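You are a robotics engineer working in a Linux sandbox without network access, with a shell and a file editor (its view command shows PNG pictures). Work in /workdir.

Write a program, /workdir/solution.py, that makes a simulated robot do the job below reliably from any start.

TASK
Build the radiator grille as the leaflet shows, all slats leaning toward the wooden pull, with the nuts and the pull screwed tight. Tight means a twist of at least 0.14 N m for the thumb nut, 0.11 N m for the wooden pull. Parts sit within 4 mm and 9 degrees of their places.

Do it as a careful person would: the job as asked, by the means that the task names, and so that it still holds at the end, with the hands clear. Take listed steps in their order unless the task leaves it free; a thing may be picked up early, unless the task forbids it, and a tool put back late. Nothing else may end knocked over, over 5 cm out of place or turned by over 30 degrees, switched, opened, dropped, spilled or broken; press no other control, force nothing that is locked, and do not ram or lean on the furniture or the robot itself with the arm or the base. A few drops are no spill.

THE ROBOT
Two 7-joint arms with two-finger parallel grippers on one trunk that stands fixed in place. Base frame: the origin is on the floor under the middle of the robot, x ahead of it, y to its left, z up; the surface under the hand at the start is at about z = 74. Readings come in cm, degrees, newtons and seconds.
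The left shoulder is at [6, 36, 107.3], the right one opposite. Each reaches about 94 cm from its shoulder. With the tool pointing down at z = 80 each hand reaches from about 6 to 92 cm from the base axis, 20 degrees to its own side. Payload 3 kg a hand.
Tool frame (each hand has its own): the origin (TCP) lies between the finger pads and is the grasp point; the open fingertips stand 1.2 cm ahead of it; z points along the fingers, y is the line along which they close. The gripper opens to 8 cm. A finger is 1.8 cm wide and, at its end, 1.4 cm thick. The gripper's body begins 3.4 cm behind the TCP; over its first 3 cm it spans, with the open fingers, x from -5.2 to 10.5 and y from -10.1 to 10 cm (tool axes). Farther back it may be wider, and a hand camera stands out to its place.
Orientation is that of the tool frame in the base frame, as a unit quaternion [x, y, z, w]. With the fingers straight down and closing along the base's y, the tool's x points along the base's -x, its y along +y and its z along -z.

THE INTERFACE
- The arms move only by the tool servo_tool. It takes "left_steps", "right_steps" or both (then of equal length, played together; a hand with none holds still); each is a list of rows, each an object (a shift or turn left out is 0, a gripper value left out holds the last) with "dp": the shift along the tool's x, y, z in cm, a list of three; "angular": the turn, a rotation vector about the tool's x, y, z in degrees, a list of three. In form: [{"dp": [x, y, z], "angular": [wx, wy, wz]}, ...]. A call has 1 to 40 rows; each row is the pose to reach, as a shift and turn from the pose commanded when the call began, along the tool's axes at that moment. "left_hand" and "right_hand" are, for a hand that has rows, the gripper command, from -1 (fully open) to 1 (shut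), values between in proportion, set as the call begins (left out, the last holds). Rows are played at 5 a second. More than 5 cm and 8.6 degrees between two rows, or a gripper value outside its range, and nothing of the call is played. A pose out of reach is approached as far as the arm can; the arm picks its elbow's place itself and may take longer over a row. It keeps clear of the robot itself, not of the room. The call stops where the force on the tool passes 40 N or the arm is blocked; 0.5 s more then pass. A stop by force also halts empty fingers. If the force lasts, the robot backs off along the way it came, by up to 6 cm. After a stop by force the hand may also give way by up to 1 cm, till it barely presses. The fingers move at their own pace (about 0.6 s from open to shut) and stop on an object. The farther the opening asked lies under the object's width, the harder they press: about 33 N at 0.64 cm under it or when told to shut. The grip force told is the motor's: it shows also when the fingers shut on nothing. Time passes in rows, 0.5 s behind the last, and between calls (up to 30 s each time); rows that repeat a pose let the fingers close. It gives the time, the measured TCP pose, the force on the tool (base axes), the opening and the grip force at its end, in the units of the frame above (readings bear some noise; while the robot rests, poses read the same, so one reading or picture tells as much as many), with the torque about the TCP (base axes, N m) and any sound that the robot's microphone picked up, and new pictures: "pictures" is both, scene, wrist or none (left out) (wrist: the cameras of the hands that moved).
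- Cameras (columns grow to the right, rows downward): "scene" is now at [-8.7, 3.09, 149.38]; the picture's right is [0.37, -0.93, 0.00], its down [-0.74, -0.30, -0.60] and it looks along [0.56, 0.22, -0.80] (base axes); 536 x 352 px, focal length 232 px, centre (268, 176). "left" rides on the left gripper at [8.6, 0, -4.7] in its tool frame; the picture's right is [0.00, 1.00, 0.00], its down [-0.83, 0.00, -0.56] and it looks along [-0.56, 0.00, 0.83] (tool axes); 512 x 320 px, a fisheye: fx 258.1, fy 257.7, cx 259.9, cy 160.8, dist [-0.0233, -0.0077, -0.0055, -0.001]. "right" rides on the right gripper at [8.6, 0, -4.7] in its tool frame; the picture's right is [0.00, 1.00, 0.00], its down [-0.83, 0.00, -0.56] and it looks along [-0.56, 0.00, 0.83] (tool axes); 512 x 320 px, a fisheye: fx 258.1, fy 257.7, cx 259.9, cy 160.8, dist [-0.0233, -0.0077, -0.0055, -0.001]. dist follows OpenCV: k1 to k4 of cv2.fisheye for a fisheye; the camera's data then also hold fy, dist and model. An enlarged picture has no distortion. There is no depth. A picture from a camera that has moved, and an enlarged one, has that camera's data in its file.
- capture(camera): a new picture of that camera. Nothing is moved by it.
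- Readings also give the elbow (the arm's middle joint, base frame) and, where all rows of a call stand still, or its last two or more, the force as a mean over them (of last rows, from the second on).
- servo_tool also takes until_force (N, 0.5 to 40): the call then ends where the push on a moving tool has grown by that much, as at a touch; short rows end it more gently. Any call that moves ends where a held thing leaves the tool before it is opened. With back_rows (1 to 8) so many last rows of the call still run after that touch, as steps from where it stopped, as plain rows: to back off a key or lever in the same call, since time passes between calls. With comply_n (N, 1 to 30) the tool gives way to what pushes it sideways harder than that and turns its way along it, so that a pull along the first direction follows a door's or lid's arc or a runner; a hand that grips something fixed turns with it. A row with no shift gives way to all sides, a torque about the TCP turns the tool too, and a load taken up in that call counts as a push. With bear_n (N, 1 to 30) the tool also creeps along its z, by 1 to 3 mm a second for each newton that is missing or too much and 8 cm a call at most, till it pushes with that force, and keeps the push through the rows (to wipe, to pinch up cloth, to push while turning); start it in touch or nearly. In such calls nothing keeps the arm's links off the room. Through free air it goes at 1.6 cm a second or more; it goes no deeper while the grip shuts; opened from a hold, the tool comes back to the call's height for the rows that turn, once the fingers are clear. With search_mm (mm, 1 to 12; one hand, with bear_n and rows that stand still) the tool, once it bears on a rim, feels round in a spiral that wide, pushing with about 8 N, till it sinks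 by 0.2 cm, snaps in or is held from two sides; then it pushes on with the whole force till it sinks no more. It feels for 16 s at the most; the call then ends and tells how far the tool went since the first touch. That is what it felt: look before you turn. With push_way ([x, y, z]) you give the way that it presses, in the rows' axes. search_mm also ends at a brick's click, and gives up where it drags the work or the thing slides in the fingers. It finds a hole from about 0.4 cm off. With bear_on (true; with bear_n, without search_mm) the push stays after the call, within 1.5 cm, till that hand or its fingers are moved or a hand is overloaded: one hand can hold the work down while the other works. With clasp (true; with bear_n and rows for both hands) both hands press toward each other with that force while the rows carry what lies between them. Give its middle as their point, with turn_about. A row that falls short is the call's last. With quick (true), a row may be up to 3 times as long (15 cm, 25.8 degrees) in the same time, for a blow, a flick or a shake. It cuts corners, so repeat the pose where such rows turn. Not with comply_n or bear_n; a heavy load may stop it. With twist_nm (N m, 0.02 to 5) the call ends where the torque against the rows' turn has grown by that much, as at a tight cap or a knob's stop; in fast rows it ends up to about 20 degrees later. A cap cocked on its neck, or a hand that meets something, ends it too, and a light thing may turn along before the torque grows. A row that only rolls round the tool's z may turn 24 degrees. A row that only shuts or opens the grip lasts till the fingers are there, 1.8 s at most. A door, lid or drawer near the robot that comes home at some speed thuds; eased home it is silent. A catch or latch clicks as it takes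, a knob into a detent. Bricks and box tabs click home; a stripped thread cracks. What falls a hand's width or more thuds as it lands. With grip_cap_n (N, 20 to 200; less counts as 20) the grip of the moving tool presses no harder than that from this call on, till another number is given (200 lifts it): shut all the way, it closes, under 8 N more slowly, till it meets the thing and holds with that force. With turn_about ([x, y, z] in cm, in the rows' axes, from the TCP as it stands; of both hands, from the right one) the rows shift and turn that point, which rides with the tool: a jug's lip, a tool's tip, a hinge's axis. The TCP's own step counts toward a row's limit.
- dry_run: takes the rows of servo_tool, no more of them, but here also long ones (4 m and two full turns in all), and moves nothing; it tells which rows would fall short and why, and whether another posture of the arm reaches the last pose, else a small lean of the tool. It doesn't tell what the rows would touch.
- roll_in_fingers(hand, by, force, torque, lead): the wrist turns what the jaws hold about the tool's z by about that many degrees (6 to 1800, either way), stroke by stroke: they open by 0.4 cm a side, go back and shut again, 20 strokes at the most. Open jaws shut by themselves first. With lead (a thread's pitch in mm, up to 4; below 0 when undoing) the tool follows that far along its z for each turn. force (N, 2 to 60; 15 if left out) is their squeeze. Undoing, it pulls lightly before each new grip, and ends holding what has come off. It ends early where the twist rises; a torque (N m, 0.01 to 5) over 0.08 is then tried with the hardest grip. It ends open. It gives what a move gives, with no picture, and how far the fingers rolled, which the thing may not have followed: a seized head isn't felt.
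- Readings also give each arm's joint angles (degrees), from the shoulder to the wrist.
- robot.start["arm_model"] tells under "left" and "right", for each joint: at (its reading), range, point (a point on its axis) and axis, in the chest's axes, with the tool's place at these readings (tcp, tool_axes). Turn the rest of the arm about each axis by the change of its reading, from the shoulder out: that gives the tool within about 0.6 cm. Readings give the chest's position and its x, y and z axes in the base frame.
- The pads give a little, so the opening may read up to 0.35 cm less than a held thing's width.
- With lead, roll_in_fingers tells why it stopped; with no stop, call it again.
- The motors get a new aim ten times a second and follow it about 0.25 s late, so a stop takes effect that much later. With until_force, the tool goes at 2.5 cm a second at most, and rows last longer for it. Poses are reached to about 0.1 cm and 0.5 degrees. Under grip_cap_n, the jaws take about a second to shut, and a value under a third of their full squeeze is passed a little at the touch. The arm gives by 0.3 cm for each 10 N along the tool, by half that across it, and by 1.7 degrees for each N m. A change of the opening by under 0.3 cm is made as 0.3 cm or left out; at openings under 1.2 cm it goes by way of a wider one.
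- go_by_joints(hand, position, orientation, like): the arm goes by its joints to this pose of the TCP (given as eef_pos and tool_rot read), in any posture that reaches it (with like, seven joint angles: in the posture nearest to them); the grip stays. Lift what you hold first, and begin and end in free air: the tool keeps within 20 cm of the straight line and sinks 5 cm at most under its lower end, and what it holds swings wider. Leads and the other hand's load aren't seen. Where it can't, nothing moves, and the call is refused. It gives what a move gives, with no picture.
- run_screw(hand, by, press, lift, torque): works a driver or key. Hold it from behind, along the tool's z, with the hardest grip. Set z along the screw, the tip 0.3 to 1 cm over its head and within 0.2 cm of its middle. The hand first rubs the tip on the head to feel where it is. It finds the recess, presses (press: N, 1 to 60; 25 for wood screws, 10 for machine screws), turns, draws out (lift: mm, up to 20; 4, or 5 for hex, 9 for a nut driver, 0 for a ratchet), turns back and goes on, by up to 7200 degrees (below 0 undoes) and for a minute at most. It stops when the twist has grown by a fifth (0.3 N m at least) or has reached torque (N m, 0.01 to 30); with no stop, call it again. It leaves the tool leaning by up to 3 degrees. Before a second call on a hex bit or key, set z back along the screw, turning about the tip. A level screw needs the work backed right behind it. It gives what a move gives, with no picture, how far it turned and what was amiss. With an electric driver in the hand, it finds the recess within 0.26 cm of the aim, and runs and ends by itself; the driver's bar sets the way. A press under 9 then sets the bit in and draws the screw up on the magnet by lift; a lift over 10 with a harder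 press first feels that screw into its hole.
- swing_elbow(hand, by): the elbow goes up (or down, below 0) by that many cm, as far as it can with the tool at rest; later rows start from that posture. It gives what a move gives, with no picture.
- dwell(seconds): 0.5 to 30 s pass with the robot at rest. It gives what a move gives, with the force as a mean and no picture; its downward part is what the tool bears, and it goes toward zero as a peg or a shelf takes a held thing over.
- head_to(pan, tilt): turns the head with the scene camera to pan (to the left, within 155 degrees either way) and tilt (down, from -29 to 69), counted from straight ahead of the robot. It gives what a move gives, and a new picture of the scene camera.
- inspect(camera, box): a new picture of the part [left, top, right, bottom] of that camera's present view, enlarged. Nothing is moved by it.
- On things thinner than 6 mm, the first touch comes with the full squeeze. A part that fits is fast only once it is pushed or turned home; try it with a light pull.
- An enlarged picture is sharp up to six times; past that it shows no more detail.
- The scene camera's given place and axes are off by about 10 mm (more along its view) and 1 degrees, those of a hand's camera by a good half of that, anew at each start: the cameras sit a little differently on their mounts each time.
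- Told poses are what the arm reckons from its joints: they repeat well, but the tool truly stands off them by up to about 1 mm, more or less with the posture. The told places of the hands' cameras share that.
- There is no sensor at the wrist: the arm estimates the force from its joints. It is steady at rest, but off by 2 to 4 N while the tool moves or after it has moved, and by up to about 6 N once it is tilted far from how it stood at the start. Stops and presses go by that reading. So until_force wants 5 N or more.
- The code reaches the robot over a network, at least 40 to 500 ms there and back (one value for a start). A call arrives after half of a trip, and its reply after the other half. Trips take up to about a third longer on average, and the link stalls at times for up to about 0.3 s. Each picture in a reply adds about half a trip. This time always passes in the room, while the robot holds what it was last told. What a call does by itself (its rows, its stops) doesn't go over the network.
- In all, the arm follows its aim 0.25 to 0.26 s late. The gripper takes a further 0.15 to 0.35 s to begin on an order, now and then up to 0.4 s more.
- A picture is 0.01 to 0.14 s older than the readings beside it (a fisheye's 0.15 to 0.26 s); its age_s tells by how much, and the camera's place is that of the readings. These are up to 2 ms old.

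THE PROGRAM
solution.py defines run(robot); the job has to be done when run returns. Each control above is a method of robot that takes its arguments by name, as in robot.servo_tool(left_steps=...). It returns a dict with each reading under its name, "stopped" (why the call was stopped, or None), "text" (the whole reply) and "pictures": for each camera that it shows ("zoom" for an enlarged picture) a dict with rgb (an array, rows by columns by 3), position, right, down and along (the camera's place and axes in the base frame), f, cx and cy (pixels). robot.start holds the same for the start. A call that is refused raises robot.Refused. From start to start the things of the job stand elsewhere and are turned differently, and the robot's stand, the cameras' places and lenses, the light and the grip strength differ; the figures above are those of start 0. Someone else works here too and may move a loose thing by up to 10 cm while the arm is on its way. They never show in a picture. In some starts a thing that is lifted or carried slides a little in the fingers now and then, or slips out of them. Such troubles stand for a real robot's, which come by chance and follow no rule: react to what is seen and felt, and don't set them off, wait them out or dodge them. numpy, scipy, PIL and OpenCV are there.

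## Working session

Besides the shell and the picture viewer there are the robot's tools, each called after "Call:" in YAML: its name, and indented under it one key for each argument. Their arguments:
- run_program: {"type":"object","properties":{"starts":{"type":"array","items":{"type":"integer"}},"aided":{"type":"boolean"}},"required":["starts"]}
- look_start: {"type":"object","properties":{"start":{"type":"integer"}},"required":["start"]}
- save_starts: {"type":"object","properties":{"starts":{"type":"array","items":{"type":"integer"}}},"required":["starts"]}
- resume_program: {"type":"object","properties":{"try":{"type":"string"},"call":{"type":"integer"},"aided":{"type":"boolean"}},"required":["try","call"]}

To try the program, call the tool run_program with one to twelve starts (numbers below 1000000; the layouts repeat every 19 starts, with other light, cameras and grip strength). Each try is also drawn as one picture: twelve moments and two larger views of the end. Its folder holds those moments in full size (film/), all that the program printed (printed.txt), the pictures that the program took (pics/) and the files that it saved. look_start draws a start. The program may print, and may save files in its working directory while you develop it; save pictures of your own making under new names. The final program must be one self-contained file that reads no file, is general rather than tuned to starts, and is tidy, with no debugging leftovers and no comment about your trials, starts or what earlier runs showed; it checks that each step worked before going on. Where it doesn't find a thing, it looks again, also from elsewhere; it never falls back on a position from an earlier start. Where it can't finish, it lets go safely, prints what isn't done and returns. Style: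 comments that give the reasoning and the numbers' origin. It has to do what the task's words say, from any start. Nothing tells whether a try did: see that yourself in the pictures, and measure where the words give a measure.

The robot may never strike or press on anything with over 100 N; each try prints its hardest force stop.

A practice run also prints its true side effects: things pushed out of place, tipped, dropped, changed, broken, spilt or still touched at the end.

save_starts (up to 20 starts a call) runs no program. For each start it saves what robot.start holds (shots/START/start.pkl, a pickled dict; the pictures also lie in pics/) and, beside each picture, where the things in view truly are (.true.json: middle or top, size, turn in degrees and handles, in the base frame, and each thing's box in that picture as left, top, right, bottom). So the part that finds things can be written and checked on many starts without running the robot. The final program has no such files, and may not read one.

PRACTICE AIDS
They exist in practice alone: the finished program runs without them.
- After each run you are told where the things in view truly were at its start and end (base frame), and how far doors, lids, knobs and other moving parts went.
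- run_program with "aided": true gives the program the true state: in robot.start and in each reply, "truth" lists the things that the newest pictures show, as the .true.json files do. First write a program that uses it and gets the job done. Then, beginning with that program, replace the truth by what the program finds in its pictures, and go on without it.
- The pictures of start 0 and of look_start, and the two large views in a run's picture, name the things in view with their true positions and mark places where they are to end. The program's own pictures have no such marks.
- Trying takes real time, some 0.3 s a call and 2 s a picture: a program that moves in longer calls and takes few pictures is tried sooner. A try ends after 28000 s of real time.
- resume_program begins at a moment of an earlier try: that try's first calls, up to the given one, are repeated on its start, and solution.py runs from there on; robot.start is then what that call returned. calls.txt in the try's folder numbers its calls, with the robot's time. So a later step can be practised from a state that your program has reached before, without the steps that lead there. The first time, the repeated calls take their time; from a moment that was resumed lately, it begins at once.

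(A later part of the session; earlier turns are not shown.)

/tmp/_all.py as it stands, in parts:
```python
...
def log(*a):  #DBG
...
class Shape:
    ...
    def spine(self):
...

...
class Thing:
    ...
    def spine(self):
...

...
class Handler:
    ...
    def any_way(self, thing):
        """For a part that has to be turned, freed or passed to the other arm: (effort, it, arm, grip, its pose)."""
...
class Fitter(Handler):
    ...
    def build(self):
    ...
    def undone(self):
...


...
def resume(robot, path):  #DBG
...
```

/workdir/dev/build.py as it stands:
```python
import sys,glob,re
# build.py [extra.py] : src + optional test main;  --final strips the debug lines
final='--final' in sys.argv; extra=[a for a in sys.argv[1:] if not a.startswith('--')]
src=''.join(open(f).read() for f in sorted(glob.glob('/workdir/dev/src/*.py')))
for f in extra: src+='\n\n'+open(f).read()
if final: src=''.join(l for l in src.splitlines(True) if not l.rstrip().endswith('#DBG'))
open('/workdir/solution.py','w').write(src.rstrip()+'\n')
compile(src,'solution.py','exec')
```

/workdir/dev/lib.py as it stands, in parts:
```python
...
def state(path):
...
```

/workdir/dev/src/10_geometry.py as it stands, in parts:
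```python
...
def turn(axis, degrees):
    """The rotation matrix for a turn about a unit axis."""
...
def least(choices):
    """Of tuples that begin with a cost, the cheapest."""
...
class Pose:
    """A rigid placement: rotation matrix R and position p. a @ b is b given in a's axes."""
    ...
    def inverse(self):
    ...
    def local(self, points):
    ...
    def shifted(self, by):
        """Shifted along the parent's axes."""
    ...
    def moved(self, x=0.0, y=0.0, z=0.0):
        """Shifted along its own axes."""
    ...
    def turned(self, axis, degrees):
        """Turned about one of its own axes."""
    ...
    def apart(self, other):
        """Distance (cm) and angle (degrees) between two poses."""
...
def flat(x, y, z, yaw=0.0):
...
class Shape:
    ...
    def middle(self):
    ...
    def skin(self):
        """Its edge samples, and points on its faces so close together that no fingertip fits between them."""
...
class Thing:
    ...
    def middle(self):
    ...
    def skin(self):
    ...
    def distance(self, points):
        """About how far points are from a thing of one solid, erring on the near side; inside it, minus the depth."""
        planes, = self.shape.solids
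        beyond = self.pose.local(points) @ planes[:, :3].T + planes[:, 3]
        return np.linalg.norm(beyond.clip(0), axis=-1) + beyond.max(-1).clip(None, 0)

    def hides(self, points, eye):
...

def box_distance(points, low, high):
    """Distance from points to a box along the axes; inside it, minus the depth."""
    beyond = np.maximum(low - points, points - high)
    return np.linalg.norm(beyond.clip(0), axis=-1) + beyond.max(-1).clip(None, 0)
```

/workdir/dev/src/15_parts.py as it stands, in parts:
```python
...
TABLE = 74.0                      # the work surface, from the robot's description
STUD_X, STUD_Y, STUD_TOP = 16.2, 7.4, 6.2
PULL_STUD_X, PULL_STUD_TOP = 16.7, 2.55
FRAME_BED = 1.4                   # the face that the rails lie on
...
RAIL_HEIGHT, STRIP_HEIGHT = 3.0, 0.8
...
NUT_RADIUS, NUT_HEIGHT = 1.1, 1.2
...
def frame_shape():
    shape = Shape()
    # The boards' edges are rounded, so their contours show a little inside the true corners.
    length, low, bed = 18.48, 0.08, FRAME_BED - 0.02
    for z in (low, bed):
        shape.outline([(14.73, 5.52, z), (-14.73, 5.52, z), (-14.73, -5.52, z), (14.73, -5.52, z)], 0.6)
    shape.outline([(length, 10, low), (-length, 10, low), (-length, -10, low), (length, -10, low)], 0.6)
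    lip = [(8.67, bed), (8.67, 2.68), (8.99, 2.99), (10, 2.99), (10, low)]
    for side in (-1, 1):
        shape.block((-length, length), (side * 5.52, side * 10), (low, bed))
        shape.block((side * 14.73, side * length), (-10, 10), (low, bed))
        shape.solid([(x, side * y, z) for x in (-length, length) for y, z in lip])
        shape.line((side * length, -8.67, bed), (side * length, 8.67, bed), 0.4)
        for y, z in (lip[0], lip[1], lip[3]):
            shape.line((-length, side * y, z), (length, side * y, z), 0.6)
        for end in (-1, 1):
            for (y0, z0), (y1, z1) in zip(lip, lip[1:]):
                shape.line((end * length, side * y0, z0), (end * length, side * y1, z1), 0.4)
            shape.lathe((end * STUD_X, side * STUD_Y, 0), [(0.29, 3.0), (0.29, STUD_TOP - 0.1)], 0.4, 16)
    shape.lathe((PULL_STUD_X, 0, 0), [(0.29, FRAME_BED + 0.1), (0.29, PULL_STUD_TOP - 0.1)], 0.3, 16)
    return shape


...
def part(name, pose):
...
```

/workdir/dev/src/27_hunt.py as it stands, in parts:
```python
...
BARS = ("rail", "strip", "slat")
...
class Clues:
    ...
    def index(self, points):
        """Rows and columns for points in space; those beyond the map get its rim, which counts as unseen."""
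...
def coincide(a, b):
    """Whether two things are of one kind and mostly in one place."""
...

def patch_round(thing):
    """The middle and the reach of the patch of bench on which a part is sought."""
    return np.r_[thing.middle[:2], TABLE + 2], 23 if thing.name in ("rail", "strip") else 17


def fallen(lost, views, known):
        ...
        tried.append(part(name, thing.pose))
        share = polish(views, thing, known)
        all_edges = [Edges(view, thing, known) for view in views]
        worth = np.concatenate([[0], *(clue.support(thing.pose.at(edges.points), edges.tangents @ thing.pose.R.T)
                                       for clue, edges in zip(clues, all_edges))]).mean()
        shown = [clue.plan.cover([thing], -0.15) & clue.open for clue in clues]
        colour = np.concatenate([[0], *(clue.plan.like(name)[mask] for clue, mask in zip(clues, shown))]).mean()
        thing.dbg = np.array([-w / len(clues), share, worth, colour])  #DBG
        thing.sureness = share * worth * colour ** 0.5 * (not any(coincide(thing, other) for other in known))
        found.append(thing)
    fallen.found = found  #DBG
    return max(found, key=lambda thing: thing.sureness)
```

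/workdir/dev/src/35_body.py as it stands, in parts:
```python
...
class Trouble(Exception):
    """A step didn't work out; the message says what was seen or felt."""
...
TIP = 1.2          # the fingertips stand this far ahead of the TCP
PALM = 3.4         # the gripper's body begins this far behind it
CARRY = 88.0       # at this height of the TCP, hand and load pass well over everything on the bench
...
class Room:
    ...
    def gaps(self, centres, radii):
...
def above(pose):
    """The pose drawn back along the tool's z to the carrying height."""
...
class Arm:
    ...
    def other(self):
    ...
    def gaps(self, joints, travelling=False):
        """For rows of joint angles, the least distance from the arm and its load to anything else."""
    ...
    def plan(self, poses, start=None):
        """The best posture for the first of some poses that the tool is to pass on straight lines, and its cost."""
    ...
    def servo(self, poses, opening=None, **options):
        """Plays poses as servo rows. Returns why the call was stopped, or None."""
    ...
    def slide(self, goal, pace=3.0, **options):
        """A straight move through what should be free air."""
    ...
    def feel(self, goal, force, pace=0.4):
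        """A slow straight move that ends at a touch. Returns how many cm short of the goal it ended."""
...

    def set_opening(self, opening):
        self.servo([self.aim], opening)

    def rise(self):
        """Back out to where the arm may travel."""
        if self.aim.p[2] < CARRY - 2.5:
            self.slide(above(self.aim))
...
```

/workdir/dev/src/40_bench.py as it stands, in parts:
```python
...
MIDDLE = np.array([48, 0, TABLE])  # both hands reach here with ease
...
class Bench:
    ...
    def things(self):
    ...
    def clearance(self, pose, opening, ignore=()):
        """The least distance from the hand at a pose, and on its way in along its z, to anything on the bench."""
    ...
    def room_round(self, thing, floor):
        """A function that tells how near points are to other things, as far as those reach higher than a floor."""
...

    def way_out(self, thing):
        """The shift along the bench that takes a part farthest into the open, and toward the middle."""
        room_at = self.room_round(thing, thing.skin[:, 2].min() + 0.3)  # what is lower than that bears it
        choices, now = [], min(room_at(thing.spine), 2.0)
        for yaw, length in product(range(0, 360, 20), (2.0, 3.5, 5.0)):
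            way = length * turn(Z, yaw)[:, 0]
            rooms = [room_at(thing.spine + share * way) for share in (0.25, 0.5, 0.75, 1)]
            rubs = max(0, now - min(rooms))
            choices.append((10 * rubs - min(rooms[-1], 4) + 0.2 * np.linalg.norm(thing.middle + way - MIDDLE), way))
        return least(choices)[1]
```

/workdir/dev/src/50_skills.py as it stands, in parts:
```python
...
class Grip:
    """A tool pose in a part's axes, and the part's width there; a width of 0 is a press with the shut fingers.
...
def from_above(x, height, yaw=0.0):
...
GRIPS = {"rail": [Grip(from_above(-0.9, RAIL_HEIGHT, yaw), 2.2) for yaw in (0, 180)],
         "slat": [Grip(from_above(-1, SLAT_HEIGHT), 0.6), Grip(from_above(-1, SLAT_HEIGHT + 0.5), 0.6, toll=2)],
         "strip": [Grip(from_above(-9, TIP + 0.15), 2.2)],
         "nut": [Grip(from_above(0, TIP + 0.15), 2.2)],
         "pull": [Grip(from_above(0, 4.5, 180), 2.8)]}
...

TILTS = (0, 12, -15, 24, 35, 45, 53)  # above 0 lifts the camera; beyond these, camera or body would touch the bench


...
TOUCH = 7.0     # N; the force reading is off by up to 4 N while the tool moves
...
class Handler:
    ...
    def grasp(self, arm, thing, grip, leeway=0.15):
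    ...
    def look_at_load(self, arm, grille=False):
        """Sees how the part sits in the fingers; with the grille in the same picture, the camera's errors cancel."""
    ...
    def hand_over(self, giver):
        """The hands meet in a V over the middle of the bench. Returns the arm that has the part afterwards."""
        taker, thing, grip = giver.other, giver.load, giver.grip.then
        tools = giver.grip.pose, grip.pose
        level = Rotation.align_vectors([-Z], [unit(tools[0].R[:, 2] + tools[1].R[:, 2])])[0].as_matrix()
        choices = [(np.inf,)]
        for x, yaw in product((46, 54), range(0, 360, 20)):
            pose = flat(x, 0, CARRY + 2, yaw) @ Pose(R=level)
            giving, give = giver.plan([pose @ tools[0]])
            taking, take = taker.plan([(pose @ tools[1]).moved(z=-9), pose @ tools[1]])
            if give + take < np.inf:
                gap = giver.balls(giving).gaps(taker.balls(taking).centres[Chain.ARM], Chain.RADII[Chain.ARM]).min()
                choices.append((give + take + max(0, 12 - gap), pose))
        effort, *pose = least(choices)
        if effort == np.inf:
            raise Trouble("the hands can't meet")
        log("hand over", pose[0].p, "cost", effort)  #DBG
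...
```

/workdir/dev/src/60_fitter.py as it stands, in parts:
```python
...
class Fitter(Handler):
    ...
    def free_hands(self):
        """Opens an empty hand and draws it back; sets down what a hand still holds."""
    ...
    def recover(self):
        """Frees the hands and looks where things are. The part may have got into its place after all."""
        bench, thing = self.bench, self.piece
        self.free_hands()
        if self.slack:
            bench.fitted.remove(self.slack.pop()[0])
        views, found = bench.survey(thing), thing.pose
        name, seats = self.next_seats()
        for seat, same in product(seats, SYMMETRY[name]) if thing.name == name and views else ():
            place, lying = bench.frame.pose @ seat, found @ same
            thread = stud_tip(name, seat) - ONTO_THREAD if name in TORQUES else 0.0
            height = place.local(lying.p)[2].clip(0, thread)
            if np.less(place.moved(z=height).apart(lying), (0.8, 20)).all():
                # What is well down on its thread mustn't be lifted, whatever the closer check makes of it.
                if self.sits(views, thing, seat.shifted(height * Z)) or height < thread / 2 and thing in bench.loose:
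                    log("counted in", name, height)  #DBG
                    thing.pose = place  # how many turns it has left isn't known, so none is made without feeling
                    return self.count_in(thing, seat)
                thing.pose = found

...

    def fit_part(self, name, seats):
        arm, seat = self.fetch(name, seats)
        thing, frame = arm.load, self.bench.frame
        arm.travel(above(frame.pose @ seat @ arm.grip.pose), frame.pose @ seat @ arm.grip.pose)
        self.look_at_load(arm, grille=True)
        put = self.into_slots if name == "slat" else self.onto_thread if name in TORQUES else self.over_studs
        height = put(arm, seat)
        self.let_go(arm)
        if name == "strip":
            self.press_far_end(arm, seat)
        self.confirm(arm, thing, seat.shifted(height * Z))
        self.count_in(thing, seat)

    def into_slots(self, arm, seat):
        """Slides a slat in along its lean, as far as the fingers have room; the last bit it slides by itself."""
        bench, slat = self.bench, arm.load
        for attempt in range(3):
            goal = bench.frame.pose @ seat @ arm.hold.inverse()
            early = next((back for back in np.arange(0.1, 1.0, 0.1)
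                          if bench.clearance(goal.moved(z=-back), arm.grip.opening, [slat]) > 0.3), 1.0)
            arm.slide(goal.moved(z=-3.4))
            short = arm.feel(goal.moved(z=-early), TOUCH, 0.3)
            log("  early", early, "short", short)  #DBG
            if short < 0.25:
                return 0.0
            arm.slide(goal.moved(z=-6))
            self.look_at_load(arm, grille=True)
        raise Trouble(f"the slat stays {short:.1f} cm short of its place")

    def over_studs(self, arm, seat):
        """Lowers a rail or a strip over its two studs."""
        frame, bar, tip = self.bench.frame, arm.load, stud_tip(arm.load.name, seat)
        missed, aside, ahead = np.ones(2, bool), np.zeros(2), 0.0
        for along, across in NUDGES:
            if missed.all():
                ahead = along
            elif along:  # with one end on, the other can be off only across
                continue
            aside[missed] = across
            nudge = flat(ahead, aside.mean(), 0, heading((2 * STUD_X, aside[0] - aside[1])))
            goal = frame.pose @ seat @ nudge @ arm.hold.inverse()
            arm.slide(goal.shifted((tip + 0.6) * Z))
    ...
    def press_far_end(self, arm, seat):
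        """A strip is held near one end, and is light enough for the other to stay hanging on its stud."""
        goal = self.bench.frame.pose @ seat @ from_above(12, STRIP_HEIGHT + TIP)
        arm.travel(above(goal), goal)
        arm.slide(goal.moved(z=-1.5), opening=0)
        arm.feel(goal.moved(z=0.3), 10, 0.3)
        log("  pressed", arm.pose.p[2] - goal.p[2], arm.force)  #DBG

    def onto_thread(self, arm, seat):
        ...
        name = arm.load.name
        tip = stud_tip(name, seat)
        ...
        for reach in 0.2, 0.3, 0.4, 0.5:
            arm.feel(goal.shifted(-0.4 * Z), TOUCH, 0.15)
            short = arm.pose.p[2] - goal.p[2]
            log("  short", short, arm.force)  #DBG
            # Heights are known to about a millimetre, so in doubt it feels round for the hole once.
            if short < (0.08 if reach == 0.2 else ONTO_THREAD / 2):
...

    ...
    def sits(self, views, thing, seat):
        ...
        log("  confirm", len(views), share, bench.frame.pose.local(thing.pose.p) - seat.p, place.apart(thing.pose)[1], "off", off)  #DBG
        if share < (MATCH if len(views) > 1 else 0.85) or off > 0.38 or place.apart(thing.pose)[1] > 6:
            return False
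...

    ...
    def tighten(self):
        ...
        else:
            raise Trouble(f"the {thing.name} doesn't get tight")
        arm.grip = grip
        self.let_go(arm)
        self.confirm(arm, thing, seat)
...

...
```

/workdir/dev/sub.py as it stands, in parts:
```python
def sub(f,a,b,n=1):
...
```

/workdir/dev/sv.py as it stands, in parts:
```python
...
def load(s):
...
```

```bash
cd /workdir/dev; cp -r src src_bak7; cat sub.py; grep -n "def overlap" -A8 src/25_find.py; grep -n "PULL_STUD_TOP" src/*.py; python3 - <<'E'
from sub import sub
# 1. nut turn-over
sub('50_skills.py', '''
TILTS = (0, 12,''', '''# A nut is turned over between hands that nearly face each other, with their fingers crosswise.
NUT_OVER = Grip(GRIPS["nut"][0].pose, 2.2, Grip(flat(0, 0, NUT_HEIGHT / 2, 90).turned(Y, 24).moved(z=-0.7), 2.2))

TILTS = (0, 12,''')
sub('50_skills.py', '''        for x, yaw in product((46, 54), range(0, 360, 20)):
            pose = flat(x, 0, CARRY + 2, yaw) @ Pose(R=level)
''', '''        height = CARRY + (12 if giver.grip is NUT_OVER else 2)  # the flatter the V, the lower the hands' bodies hang
        for x, yaw in product((46, 54), range(0, 360, 20)):
            pose = flat(x, 0, height, yaw) @ Pose(R=level)
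''')
sub('60_fitter.py', '''            arm.feel(goal.shifted(-0.4 * Z), TOUCH, 0.15)
            short = arm.pose.p[2] - goal.p[2]
            log("  short", short, arm.force)  #DBG
''', '''            arm.feel(goal.shifted(-0.5 * Z), TOUCH, 0.15)
            short = arm.pose.p[2] - goal.p[2]
            log("  short", short, arm.force)  #DBG
            if short < -0.3 and name == "nut":  # its two faces look alike, but the thread takes from one alone
                arm.grip = NUT_OVER
                self.hand_over(arm)
                raise Trouble("the nut slid down its stud and had to be turned over")
''')
sub('60_fitter.py', '''        else:
            raise Trouble(f"the {thing.name} doesn't get tight")
''', '''        else:  # then it isn't on the thread, and is taken off again
            self.count_out()
            thing.pose = arm.pose @ grip.pose.inverse()
            self.grasp(arm, thing, grip)
            raise Trouble(f"the {thing.name} doesn't get tight")
''')
sub('60_fitter.py', '''        self.free_hands()
        if self.slack:
            bench.fitted.remove(self.slack.pop()[0])
''', '''        self.free_hands()
        if self.slack:
            self.count_out()
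''')
sub('60_fitter.py', '''    def fit_part(self, name, seats):''', '''    def count_out(self):
        thing, _ = self.slack.pop()
        self.bench.fitted.remove(thing)
        self.bench.loose.append(thing)

    def fit_part(self, name, seats):''')
# 2. way out
s=open('src/40_bench.py').read(); i=s.index('    def way_out(self, thing):')
s=s[:i]+'''    def way_out(self, thing):
        """A shift of 8 cm at most along the bench that takes a part into the open, and toward the middle."""
        room_at = self.room_round(thing, thing.skin[:, 2].min() + 0.3)  # what is lower than that bears it
        choices, now = [], min(room_at(thing.spine), 2.0)
        # Where the ends of the gripper's body are when it pinches a bar; a wall or a leaflet may be in their way.
        across = 10.5 * turn(Z, thing.pose.yaw)[:, 1] * (thing.name in BARS)
        body = thing.middle + np.array([across, -across]) + PALM * Z
        for yaw in range(0, 360, 10):
            rubs = 0
            for length in np.arange(1, 30):
                way = length * turn(Z, yaw)[:, 0]
                room, cramp = room_at(thing.spine + way), max(0, 3 - self.body.room.gaps(body + way, 0).min())
                rubs, remote = max(rubs, now - room), np.linalg.norm(thing.middle + way - MIDDLE)
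                cost = 10 * rubs - min(room, 4) + 4 * cramp + 0.2 * remote + 0.15 * length
                choices.append((cost if length > 1 else np.inf, way * min(1, 8 / length)))
        return least(choices)[1]
'''
open('src/40_bench.py','w').write(s)
# 3. fingers halted
sub('35_body.py', '''    def set_opening(self, opening):
        self.servo([self.aim], opening)
''', '''    def set_opening(self, opening):
        """A stop by force halts the fingers too, so then they are told once more."""
        stopped = self.servo([self.aim], opening) and self.servo([self.aim], opening)
        if stopped:
            raise Trouble(stopped)
''')
# 4. slats
s=open('src/60_fitter.py').read(); i=s.index('    def into_slots'); j=s.index('    def over_studs')
s=s[:i]+'''    def into_slots(self, arm, seat):
        """Slides a slat in along its lean, and lifts it by as much as the fingers need to open."""
        bench, slat = self.bench, arm.load
        for _ in range(3):
            goal = bench.frame.pose @ seat @ arm.hold.inverse()
            arm.slide(goal.moved(z=-3.4))
            short = self.bear(arm, goal)
            log("  short", short)  #DBG
            if 0.12 < short < 1.2:  # the frame's lips leave its ends 0.17 cm of play, and one may stand on a lip
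                arm.servo([arm.aim.moved(x, 0, 0.1) for x in 0.4 * np.sin(np.arange(1, 13) * np.pi / 6)])
                short = self.bear(arm, goal)
                log("  shaken", short)  #DBG
            if short < 0.3:
                early = next((back for back in np.arange(max(short, 0.1), 0.7, 0.1)
                              if bench.clearance(goal.moved(z=-back), arm.grip.opening, [slat]) > 0.3), 0.7)
                arm.slide(goal.moved(z=-early))
                return 0.0
            arm.slide(goal.moved(z=-6))
            self.look_at_load(arm, grille=True)
        raise Trouble(f"the slat stays {short:.1f} cm short of its place")

    @staticmethod
    def bear(arm, goal):
        """Advances along the tool's z to a touch, or a little past the goal. Returns how far short of that it is."""
        arm.feel(goal.moved(z=0.25), TOUCH, 0.3)
        return -goal.local(arm.pose.p)[2]

'''+s[j:]
open('src/60_fitter.py','w').write(s)
sub('60_fitter.py', 'place.apart(thing.pose)[1] > 6:', 'place.apart(thing.pose)[1] > 8:')
# 6. phantoms
sub('10_geometry.py', '''        """About how far points are from a thing of one solid, erring on the near side; inside it, minus the depth."""
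        planes, = self.shape.solids
        beyond = self.pose.local(points) @ planes[:, :3].T + planes[:, 3]
        return np.linalg.norm(beyond.clip(0), axis=-1) + beyond.max(-1).clip(None, 0)
''', '''        """About how far points are from it; inside it, minus the depth."""
        points = self.pose.local(points)
        return np.min([beyond_faces(points @ planes[:, :3].T + planes[:, 3]) for planes in self.shape.solids], 0)
''')
sub('10_geometry.py', '''def box_distance(points, low, high):
    """Distance from points to a box along the axes; inside it, minus the depth."""
    beyond = np.maximum(low - points, points - high)
    return np.linalg.norm(beyond.clip(0), axis=-1) + beyond.max(-1).clip(None, 0)
''', '''def beyond_faces(heights):
    """The distance to a solid, from the heights over its faces; inside it, minus the depth."""
    return np.linalg.norm(heights.clip(0), axis=-1) + heights.max(-1).clip(None, 0)


def box_distance(points, low, high):
    return beyond_faces(np.maximum(low - points, points - high))
''')
sub('27_hunt.py', '''def patch_round(thing):''', '''def impossible(thing, known):
    """Whether a sighting is that of a known part, or runs through the bench or through known things."""
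    depths = -np.min([other.distance(thing.spine) for other in known], 0)
    return (any(coincide(thing, other) for other in known)
            or thing.skin[:, 2].min() < TABLE - 0.5 or np.count_nonzero(depths > 0.35) > 2)


def patch_round(thing):''')
sub('27_hunt.py', "(not any(coincide(thing, other) for other in known))", "(not impossible(thing, known))")
# 7. pull's stud
sub('15_parts.py', 'PULL_STUD_X, PULL_STUD_TOP = 16.7, 2.55', 'PULL_STUD_X, PULL_STUD_TOP = 16.7, 2.37')
sub('15_parts.py', '(0.29, PULL_STUD_TOP - 0.1)]', '(0.29, PULL_STUD_TOP + 0.08)]')
# 8. far end
sub('60_fitter.py', '''        goal = self.bench.frame.pose @ seat @ from_above(12, STRIP_HEIGHT + TIP)
''', '''        spot = self.bench.frame.pose @ seat @ from_above(12, STRIP_HEIGHT + TIP)
        _, goal = least((arm.plan([above(goal), goal], arm.joints)[1], goal)
                        for goal in (spot.turned(Z, yaw) for yaw in range(0, 360, 90)))
''')
E
./r <<'E'
F=state('/workdir/runs/029_start58/k15.pkl'); B=F.bench if hasattr(F,'bench') else F
t=part('slat',flat(74.5,13.88,74.31,-101).turned(X,90).moved(z=-1.2))
B.loose.append(t)
import time
for k in range(5):
    t0=time.time(); w=B.way_out(t); print(t.middle,w,time.time()-t0); t.pose=t.pose.shifted(w)
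E
```

```text
def sub(f,a,b,n=1):
    p='/workdir/dev/src/'+f; s=open(p).read(); assert s.count(a)>=1,(f,a); assert n==0 or s.count(a)==n,(f,a,s.count(a)); open(p,'w').write(s.replace(a,b))
159:def overlap(a, b):
160-    """Whether two sightings claim the same room: the middle line of one runs through the other."""
161-    low, high = b.shape.bounds
162-    return box_distance(b.pose.local(a.spine), low, high).min() < 0.3
163-
164-
165-def find_leaflets(views):
166-    """Large sheets of paper that stand on the bench. The foot of each is its long side toward the robot."""
167-    plan = Map(views, TABLE, ((45, -90), (115, 80)))
src/15_parts.py:8:PULL_STUD_X, PULL_STUD_TOP = 16.7, 2.55
src/15_parts.py:48:    shape.lathe((PULL_STUD_X, 0, 0), [(0.29, FRAME_BED + 0.1), (0.29, PULL_STUD_TOP - 0.1)], 0.3, 16)
src/60_fitter.py:20:    return (PULL_STUD_TOP if name == "pull" else STUD_TOP) - seat.p[2]
[74.5  13.88 74.31] [-0.347 -1.97   0.   ] 0.3699150085449219
[74.153 11.91  74.31 ] [0.347 1.97  0.   ] 0.21604275703430176
[74.5  13.88 74.31] [-0.347 -1.97   0.   ] 0.22289180755615234
[74.153 11.91  74.31 ] [0.347 1.97  0.   ] 0.22334742546081543
[74.5  13.88 74.31] [-0.347 -1.97   0.   ] 0.21109390258789062
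```

```bash
cd /workdir/dev; ./r <<'E'
F=state('/workdir/runs/029_start58/k16.pkl'); B=F.bench if hasattr(F,'bench') else F
import pickle
v=pickle.load(open('/workdir/runs/029_start58/v16.pkl','rb')); t=part('slat',Pose(*v['was'])); print(t.pose.yaw,t.middle)
B.loose.append(t)
room_at=B.room_round(t,74.3)
across = 10.5 * turn(Z, t.pose.yaw)[:, 1]
body = t.middle + np.array([across, -across]) + PALM * Z
for yaw in (80,90,-90,-100):
  print(yaw,[ (round(room_at(t.spine+l*turn(Z,yaw)[:,0]),1), round(B.body.room.gaps(body+l*turn(Z,yaw)[:,0],0).min(),1)) for l in range(0,30,3)])
E
```

```text
92.9592423247517 [75.037 15.866 74.306]
80 [(np.float64(3.3), np.float64(3.6)), (np.float64(3.0), np.float64(3.9)), (np.float64(2.6), np.float64(4.3)), (np.float64(2.3), np.float64(4.6)), (np.float64(1.9), np.float64(4.9)), (np.float64(1.5), np.float64(5.5)), (np.float64(1.2), np.float64(7.2)), (np.float64(0.8), np.float64(9.6)), (np.float64(1.9), np.float64(12.2)), (np.float64(4.0), np.float64(15.0))]
90 [(np.float64(3.3), np.float64(3.6)), (np.float64(3.5), np.float64(3.5)), (np.float64(3.7), np.float64(3.3)), (np.float64(3.3), np.float64(3.2)), (np.float64(3.3), np.float64(3.0)), (np.float64(3.4), np.float64(3.3)), (np.float64(1.6), np.float64(5.4)), (np.float64(0.5), np.float64(8.1)), (np.float64(0.4), np.float64(11.0)), (np.float64(0.2), np.float64(13.9))]
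-90 [(np.float64(3.3), np.float64(3.6)), (np.float64(3.2), np.float64(3.8)), (np.float64(1.1), np.float64(3.9)), (np.float64(0.0), np.float64(4.1)), (np.float64(0.1), np.float64(4.2)), (np.float64(0.3), np.float64(4.3)), (np.float64(0.1), np.float64(4.5)), (np.float64(0.2), np.float64(4.6)), (np.float64(0.2), np.float64(4.8)), (np.float64(0.5), np.float64(4.9))]
-100 [(np.float64(3.3), np.float64(3.6)), (np.float64(3.7), np.float64(3.3)), (np.float64(0.9), np.float64(3.0)), (np.float64(0.1), np.float64(2.6)), (np.float64(0.2), np.float64(2.3)), (np.float64(0.8), np.float64(2.0)), (np.float64(1.5), np.float64(1.7)), (np.float64(1.1), np.float64(1.3)), (np.float64(0.9), np.float64(1.0)), (np.float64(0.9), np.float64(0.7))]
```

```bash
cd /workdir/dev; python3 - <<'E'
s=open('src/40_bench.py').read(); i=s.index('    def way_out(self, thing):')
s=s[:i]+'''    def way_out(self, thing):
        """A shift of 8 cm at most along the bench that takes a part into the open, and toward the middle."""
        room_at = self.room_round(thing, thing.skin[:, 2].min() + 0.3)  # what is lower than that bears it
        choices, now = [], min(room_at(thing.spine), 2.0)
        # Where the gripper's body is when it pinches a bar near either end: a wall or a leaflet may be in its way.
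        across = np.linspace(-10.5, 10.5, 11)[:, None] * turn(Z, thing.pose.yaw)[:, 1] * (thing.name in BARS)
        bodies = thing.spine[[2, -3], None] + across + PALM * Z
        for yaw in range(0, 360, 10):
            rubs = 0
            for length in range(2, 30):
                way = length * turn(Z, yaw)[:, 0]
                room, body_room = room_at(thing.spine + way), self.body.room.gaps(bodies + way, 0).min(1).max()
                rubs, remote = max(rubs, now - room), np.linalg.norm(thing.middle + way - MIDDLE)
                cost = 10 * rubs - min(room, 4) + 15 * (body_room < 3.5) + 0.2 * remote + 0.15 * length
                choices.append((cost, way * min(1, 8 / length)))
        return least(choices)[1]
'''
open('src/40_bench.py','w').write(s)
E
./r <<'E'
F=state('/workdir/runs/029_start58/k16.pkl'); B=F.bench if hasattr(F,'bench') else F
import pickle,time
v=pickle.load(open('/workdir/runs/029_start58/v16.pkl','rb')); t=part('slat',Pose(*v['was'])); print(t.pose.yaw,t.middle)
B.loose.append(t)
H=Handler.__new__(Handler); H.body=B.body; H.bench=B; H.spoilt=[]
for k in range(5):
    t0=time.time(); w=B.way_out(t); e,_,*way=H.any_way(t); print(t.middle,w,time.time()-t0,e,way and (way[0].side,way[1].width)); t.pose=t.pose.shifted(w)
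E
```

```text
92.9592423247517 [75.037 15.866 74.306]
[75.037 15.866 74.306] [0. 8. 0.] 16.000518798828125 27.45068189447933 ('left', 0)
[75.037 23.866 74.306] [0. 4. 0.] 14.81327509880066 27.200907102064416 ('left', 0)
[75.037 27.866 74.306] [0.347 1.97  0.   ] 14.057197570800781 26.47005364023699 ('left', 0)
[75.384 29.835 74.306] [-0. -2.  0.] 0.500924825668335 2.723748387135292 ('left', np.float64(2.4))
[75.384 27.835 74.306] [0. 2. 0.] 13.939313650131226 27.27811687644673 ('left', 0)
```

```bash
cd /workdir/dev; ls /workdir/runs/029_start61/[st]*.pkl /workdir/runs/029_start63/[st]*.pkl | xargs -n1 basename | tr '\n' ' '; grep -n " 2025\.9\| 2026\." /workdir/runs/029_start61/calls.txt; grep -n " 1466\.[0-9]" /workdir/runs/029_start58/calls.txt; ls /workdir/runs/029_start58/t*.pkl | xargs -n1 basename | tr '\n' ' '; cat > res.py <<'E'
import sys
def run(robot):
    F = resume(robot, PATH)
    F.find_the_work = F.recover if "/t" in PATH[-10:] else lambda: None
    try:
        F.build()
    except Trouble as trouble:
        print("Giving up", trouble, F.undone())
    else:
        print("built")
    with suppress(Trouble):
        F.free_hands()
E
```

```text
s1014.pkl s132.pkl s252.pkl s494.pkl s594.pkl s614.pkl s672.pkl s692.pkl s71.pkl s753.pkl s773.pkl s837.pkl t1106.pkl t1181.pkl t1256.pkl t1331.pkl t1406.pkl t1481.pkl t1556.pkl t1631.pkl t1706.pkl t1781.pkl t375.pkl t449.pkl t509.pkl t543.pkl t847.pkl t85.pkl t942.pkl s1012.pkl s1109.pkl s231.pkl s399.pkl s638.pkl s702.pkl s71.pkl s739.pkl s759.pkl s817.pkl s838.pkl s896.pkl s951.pkl t1024.pkl t117.pkl t1201.pkl t1276.pkl t1351.pkl t1426.pkl t1501.pkl t1576.pkl t1651.pkl t1726.pkl t1801.pkl t1876.pkl t292.pkl t462.pkl t556.pkl t651.pkl t82.pkl t909.pkl 942:942 2025.9 s servo_tool
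840:840 1466.5 s dwell
841:841 1466.6 s inspect
t1029.pkl t119.pkl t1217.pkl t1278.pkl t1493.pkl t1658.pkl t1822.pkl t190.pkl t1986.pkl t2150.pkl t2317.pkl t2481.pkl t2645.pkl t2809.pkl t2973.pkl t320.pkl t365.pkl t561.pkl t58.pkl t614.pkl t841.pkl 
```

```bash
cd /workdir/dev; cat > rs <<'E'
#!/bin/bash
# rs RUN PICKLE : build a resume program
cd /workdir/dev; { echo "PATH='/workdir/runs/$1/$2.pkl'"; cat res.py; } > _res.py; python3 build.py $3 _res.py
E
chmod +x rs; ./rs 029_start61 t942
```

```text
(no output)
```

Call:
resume_program:
  try: "029_start61"
  call: 942

```text
start 61: the program ran to its end; ended at 2728 s after 310 calls; force stops 0; side effects: none; picture: runs/031_start61/film.png
truly, at the start (base frame, cm): grille frame middle [62.0, 16.0, 77.1], turned -90.0 degrees; slotted rail middle [36.4, 20.8, 75.5], turned -90.0 degrees; cover strip middle [58.2, -8.4, 75.6], turned -1.0 degrees; slotted rail middle [43.9, 14.3, 75.5], turned -91.0 degrees; cover strip middle [58.1, -13.8, 75.6], turned -1.0 degrees; louvre slat middle [36.8, 49.5, 75.8], turned 1.0 degrees; louvre slat middle [39.8, 49.5, 75.8], turned 1.0 degrees; louvre slat middle [42.8, 49.6, 75.8], turned 1.0 degrees; louvre slat middle [45.8, 49.6, 75.8], turned 1.0 degrees; louvre slat middle [48.8, 49.7, 75.8], turned 1.0 degrees; louvre slat middle [51.8, 49.7, 75.8], turned 1.0 degrees; louvre slat middle [54.8, 49.8, 75.8], turned 1.0 degrees; louvre slat middle [57.8, 49.8, 75.8], turned 1.0 degrees; louvre slat middle [60.8, 49.9, 75.8], turned 1.0 degrees; louvre slat middle [63.8, 49.9, 75.8], turned 1.0 degrees; louvre slat middle [66.8, 50.0, 75.8], turned 1.0 degrees
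truly, at the end (base frame, cm): grille frame middle [62.0, 15.4, 77.1], turned -91.0 degrees; slotted rail middle [54.6, 15.3, 76.9], turned -90.0 degrees; cover strip middle [69.4, 15.2, 78.8], turned -91.0 degrees; slotted rail middle [69.6, 15.2, 76.9], turned -91.0 degrees; cover strip middle [54.7, 15.4, 78.8], turned 89.0 degrees; louvre slat middle [62.0, 2.3, 77.1], turned 89.0 degrees; louvre slat middle [61.9, 4.9, 77.1], turned 89.0 degrees; louvre slat middle [62.1, 10.1, 77.1], turned 89.0 degrees; louvre slat middle [62.0, 7.5, 77.1], turned 89.0 degrees; louvre slat middle [62.2, 12.7, 77.1], turned 89.0 degrees; louvre slat middle [62.2, 15.3, 77.1], turned 89.0 degrees; louvre slat middle [62.2, 23.1, 77.1], turned 89.0 degrees; louvre slat middle [62.3, 25.7, 77.1], turned 89.0 degrees; louvre slat middle [62.2, 17.9, 77.1], turned 89.0 degrees; louvre slat middle [62.2, 20.5, 77.1], turned 89.0 degrees; louvre slat middle [62.3, 28.3, 77.1], turned 89.0 degrees
Looking again, as the nut slid down its stud and had to be turned over.
Looking again, as the fingers met something on the way down to the nut.
built
```

```bash
cd /workdir/runs; grep -v "survey: grille" 031_start61/log.txt | cut -c1-170 | head -70
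```

```text
survey: gone []
seek 9 nut from [52.02 10.93 87.3 ] found [49.55 10.73 74.55] up [-0.  0.  1.] [0.7  0.82 0.74 0.71] sure 0.51
somehow left nut [49.55 10.73 74.55] up [-0.  0.  1.] tool z [ 0. -0. -1.] width 2.2 then False toll 11.6 cost 14.09
  sight nut 0.99 [49.56 10.74 73.9 ] -12.68 moved [0.01 1.59]
  sight nut 0.91 [49.61 10.75 73.9 ] -12.68 moved [0.05 0.  ]
set down nut [46. -0. 74.] 24.54 tool z [-0.  0. -1.] cost 7.51 2
  sight stand 0.95 [ 58.26 -11.09  74.  ] -0.46 moved [0.01 0.02]
seek 10 nut from [46.    0.   74.55] found [45.99 -0.26 74.55] up [-0. -0.  1.] [0.6  0.76 0.78 0.88] sure 0.56
choose left nut [45.99 -0.26 73.9 ] -131 place [54.86 31.91 79.2 ] -91 cost 4.38
  sight nut 0.99 [45.97 -0.17 73.9 ] 53.31 moved [0.09 4.28]
  sight nut 0.93 [46.02 -0.12 73.9 ] 53.31 moved [0.07 0.  ]
  load 0.94 0.91 frame moved [ 0.05 -0.1 ] -0.12 slid [ 0.22 -0.15 -0.11] [-0.01 -0.18 -0.  ]
   [servo_tool 2153s] stopped in row 10 (left hand): the force on the tool changed by as much as was asked; the commanded pose now lies on the row's line, as far along as
  short 0.41 [ 1.2 -1.3  1.9]
  short -0.48 [0.1 0.1 3.2]
hand over [ 54.   0. 100.] cost 2.82
   refused 2 [ 11.7   9.2  -6.9 139.6   2.7  31.2  91.7] [ 32.39   6.53  -5.55 136.66 123.91  53.95 -59.  ]
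  load 0.93 1 frame moved [0. 0.] 0.0 slid [-0.12  0.01  0.06] [-0.   -1.97 -0.  ]
TROUBLE 2193.4 the nut slid down its stud and had to be turned over
set down nut [48.   -0.   75.58] 105.0 tool z [ 0.39  0.11 -0.91] cost 8.37 2
survey: gone []
  sight stand 0.97 [ 58.26 -11.11  74.  ] -0.48 moved [0.01 0.01]
seek 11 nut from [48.    0.   74.55] found [48.32 -0.25 74.55] up [-0. -0. -1.] [ inf 0.8  0.78 0.86] sure 0.57
choose left nut [48.32 -0.25 73.9 ] -154 place [54.83 31.83 79.2 ] -90 cost 4.97
  sight nut 0.98 [48.28 -0.19 73.9 ] 21.42 moved [0.08 4.69]
  sight nut 0.98 [48.36 -0.19 73.9 ] 21.42 moved [0.08 0.  ]
   [servo_tool 2262s] stopped in row 9 (left hand): the force on the tool changed by as much as was asked; the commanded pose now lies on the row's line, as far along as 
TROUBLE 2261.7 the fingers met something on the way down to the nut
survey: gone []
  sight stand 0.9 [ 58.09 -11.18  74.  ] -0.45 moved [0.18 0.03]
seek 12 nut from [48.36 -0.19 74.55] found [48.15 -0.22 74.55] up [-0. -0.  1.] [ inf 0.66 0.76 0.89] sure 0.47
choose left nut [48.15 -0.22 73.9 ] 31 place [54.75 31.77 79.2 ] -91 cost 5.37
  sight nut 1.0 [48.19 -0.21 73.9 ] -149.45 moved [0.04 0.11]
  sight nut 0.92 [48.13 -0.22 73.9 ] -149.45 moved [0.06 0.  ]
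  load 0.99 0.88 frame moved [0.14 0.01] -0.0 slid [ 0.23 -0.17 -0.18] [-0.    1.73 -0.  ]
   [servo_tool 2343s] stopped in row 11 (left hand): the force on the tool changed by as much as was asked; the commanded pose now lies on the row's line, as far along as
  short 0.06 [ 1.8 -0.3  2.5]
  confirm 1 0.95 [-0.1  -0.06 -0.07] 0.09 off 0.06
  turns 5.8 stroke 170.0 2360.7
   [roll_in_fingers 2457s] fingers rolled: 170.0 | strokes: 2
   [roll_in_fingers 2470s] fingers rolled: 170.0 | strokes: 2
   [roll_in_fingers 2492s] fingers rolled: 150.0 | strokes: 3 | stopped: the twist at the wrist rose to the torque asked for
  confirm 1 0.86 [ 0.06 -0.07 -0.05] 0.4 off 0.05
somehow right pull [ 73.96 -22.64  75.31] up [-1.   -0.    0.09] tool z [ 0. -0. -1.] width 2.2 then True toll 0.0 cost 0.29
  sight pull 0.98 [ 75.02 -24.57  75.1 ] 118.48 moved [0.12 0.72]
  sight pull 0.8 [ 75.1  -24.57  75.1 ] 118.67 moved [0.08 0.18]
hand over [54.  0. 90.] cost 0.95
  load 0.88 1 frame moved [0. 0.] 0.0 slid [-0.13 -0.18 -0.02] [ 0.   -2.56 -0.06]
  load 0.83 0.84 frame moved [-0.09 -0.01] 0.0 slid [ 0.04 -0.26  0.1 ] [ 0.04 -0.52 -0.  ]
   [servo_tool 2564s] stopped in row 12 (left hand): the force on the tool changed by as much as was asked; the commanded pose now lies on the row's line, as far along as
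  short -0.05 [ 1.4 -0.3  2.3]
  confirm 1 0.87 [-0.17  0.08 -0.19] 0.6 off 0.1
  turns 5.5 stroke 170.0 2581.6
   [roll_in_fingers 2669s] fingers rolled: 170.0 | strokes: 2
   [roll_in_fingers 2682s] fingers rolled: 170.0 | strokes: 2
   [roll_in_fingers 2695s] fingers rolled: 170.0 | strokes: 2
   [roll_in_fingers 2716s] fingers rolled: 107.0 | strokes: 3 | stopped: the twist at the wrist rose to the torque asked for
  confirm 1 0.87 [ 0.08  0.07 -0.19] 0.1 off 0.05
```

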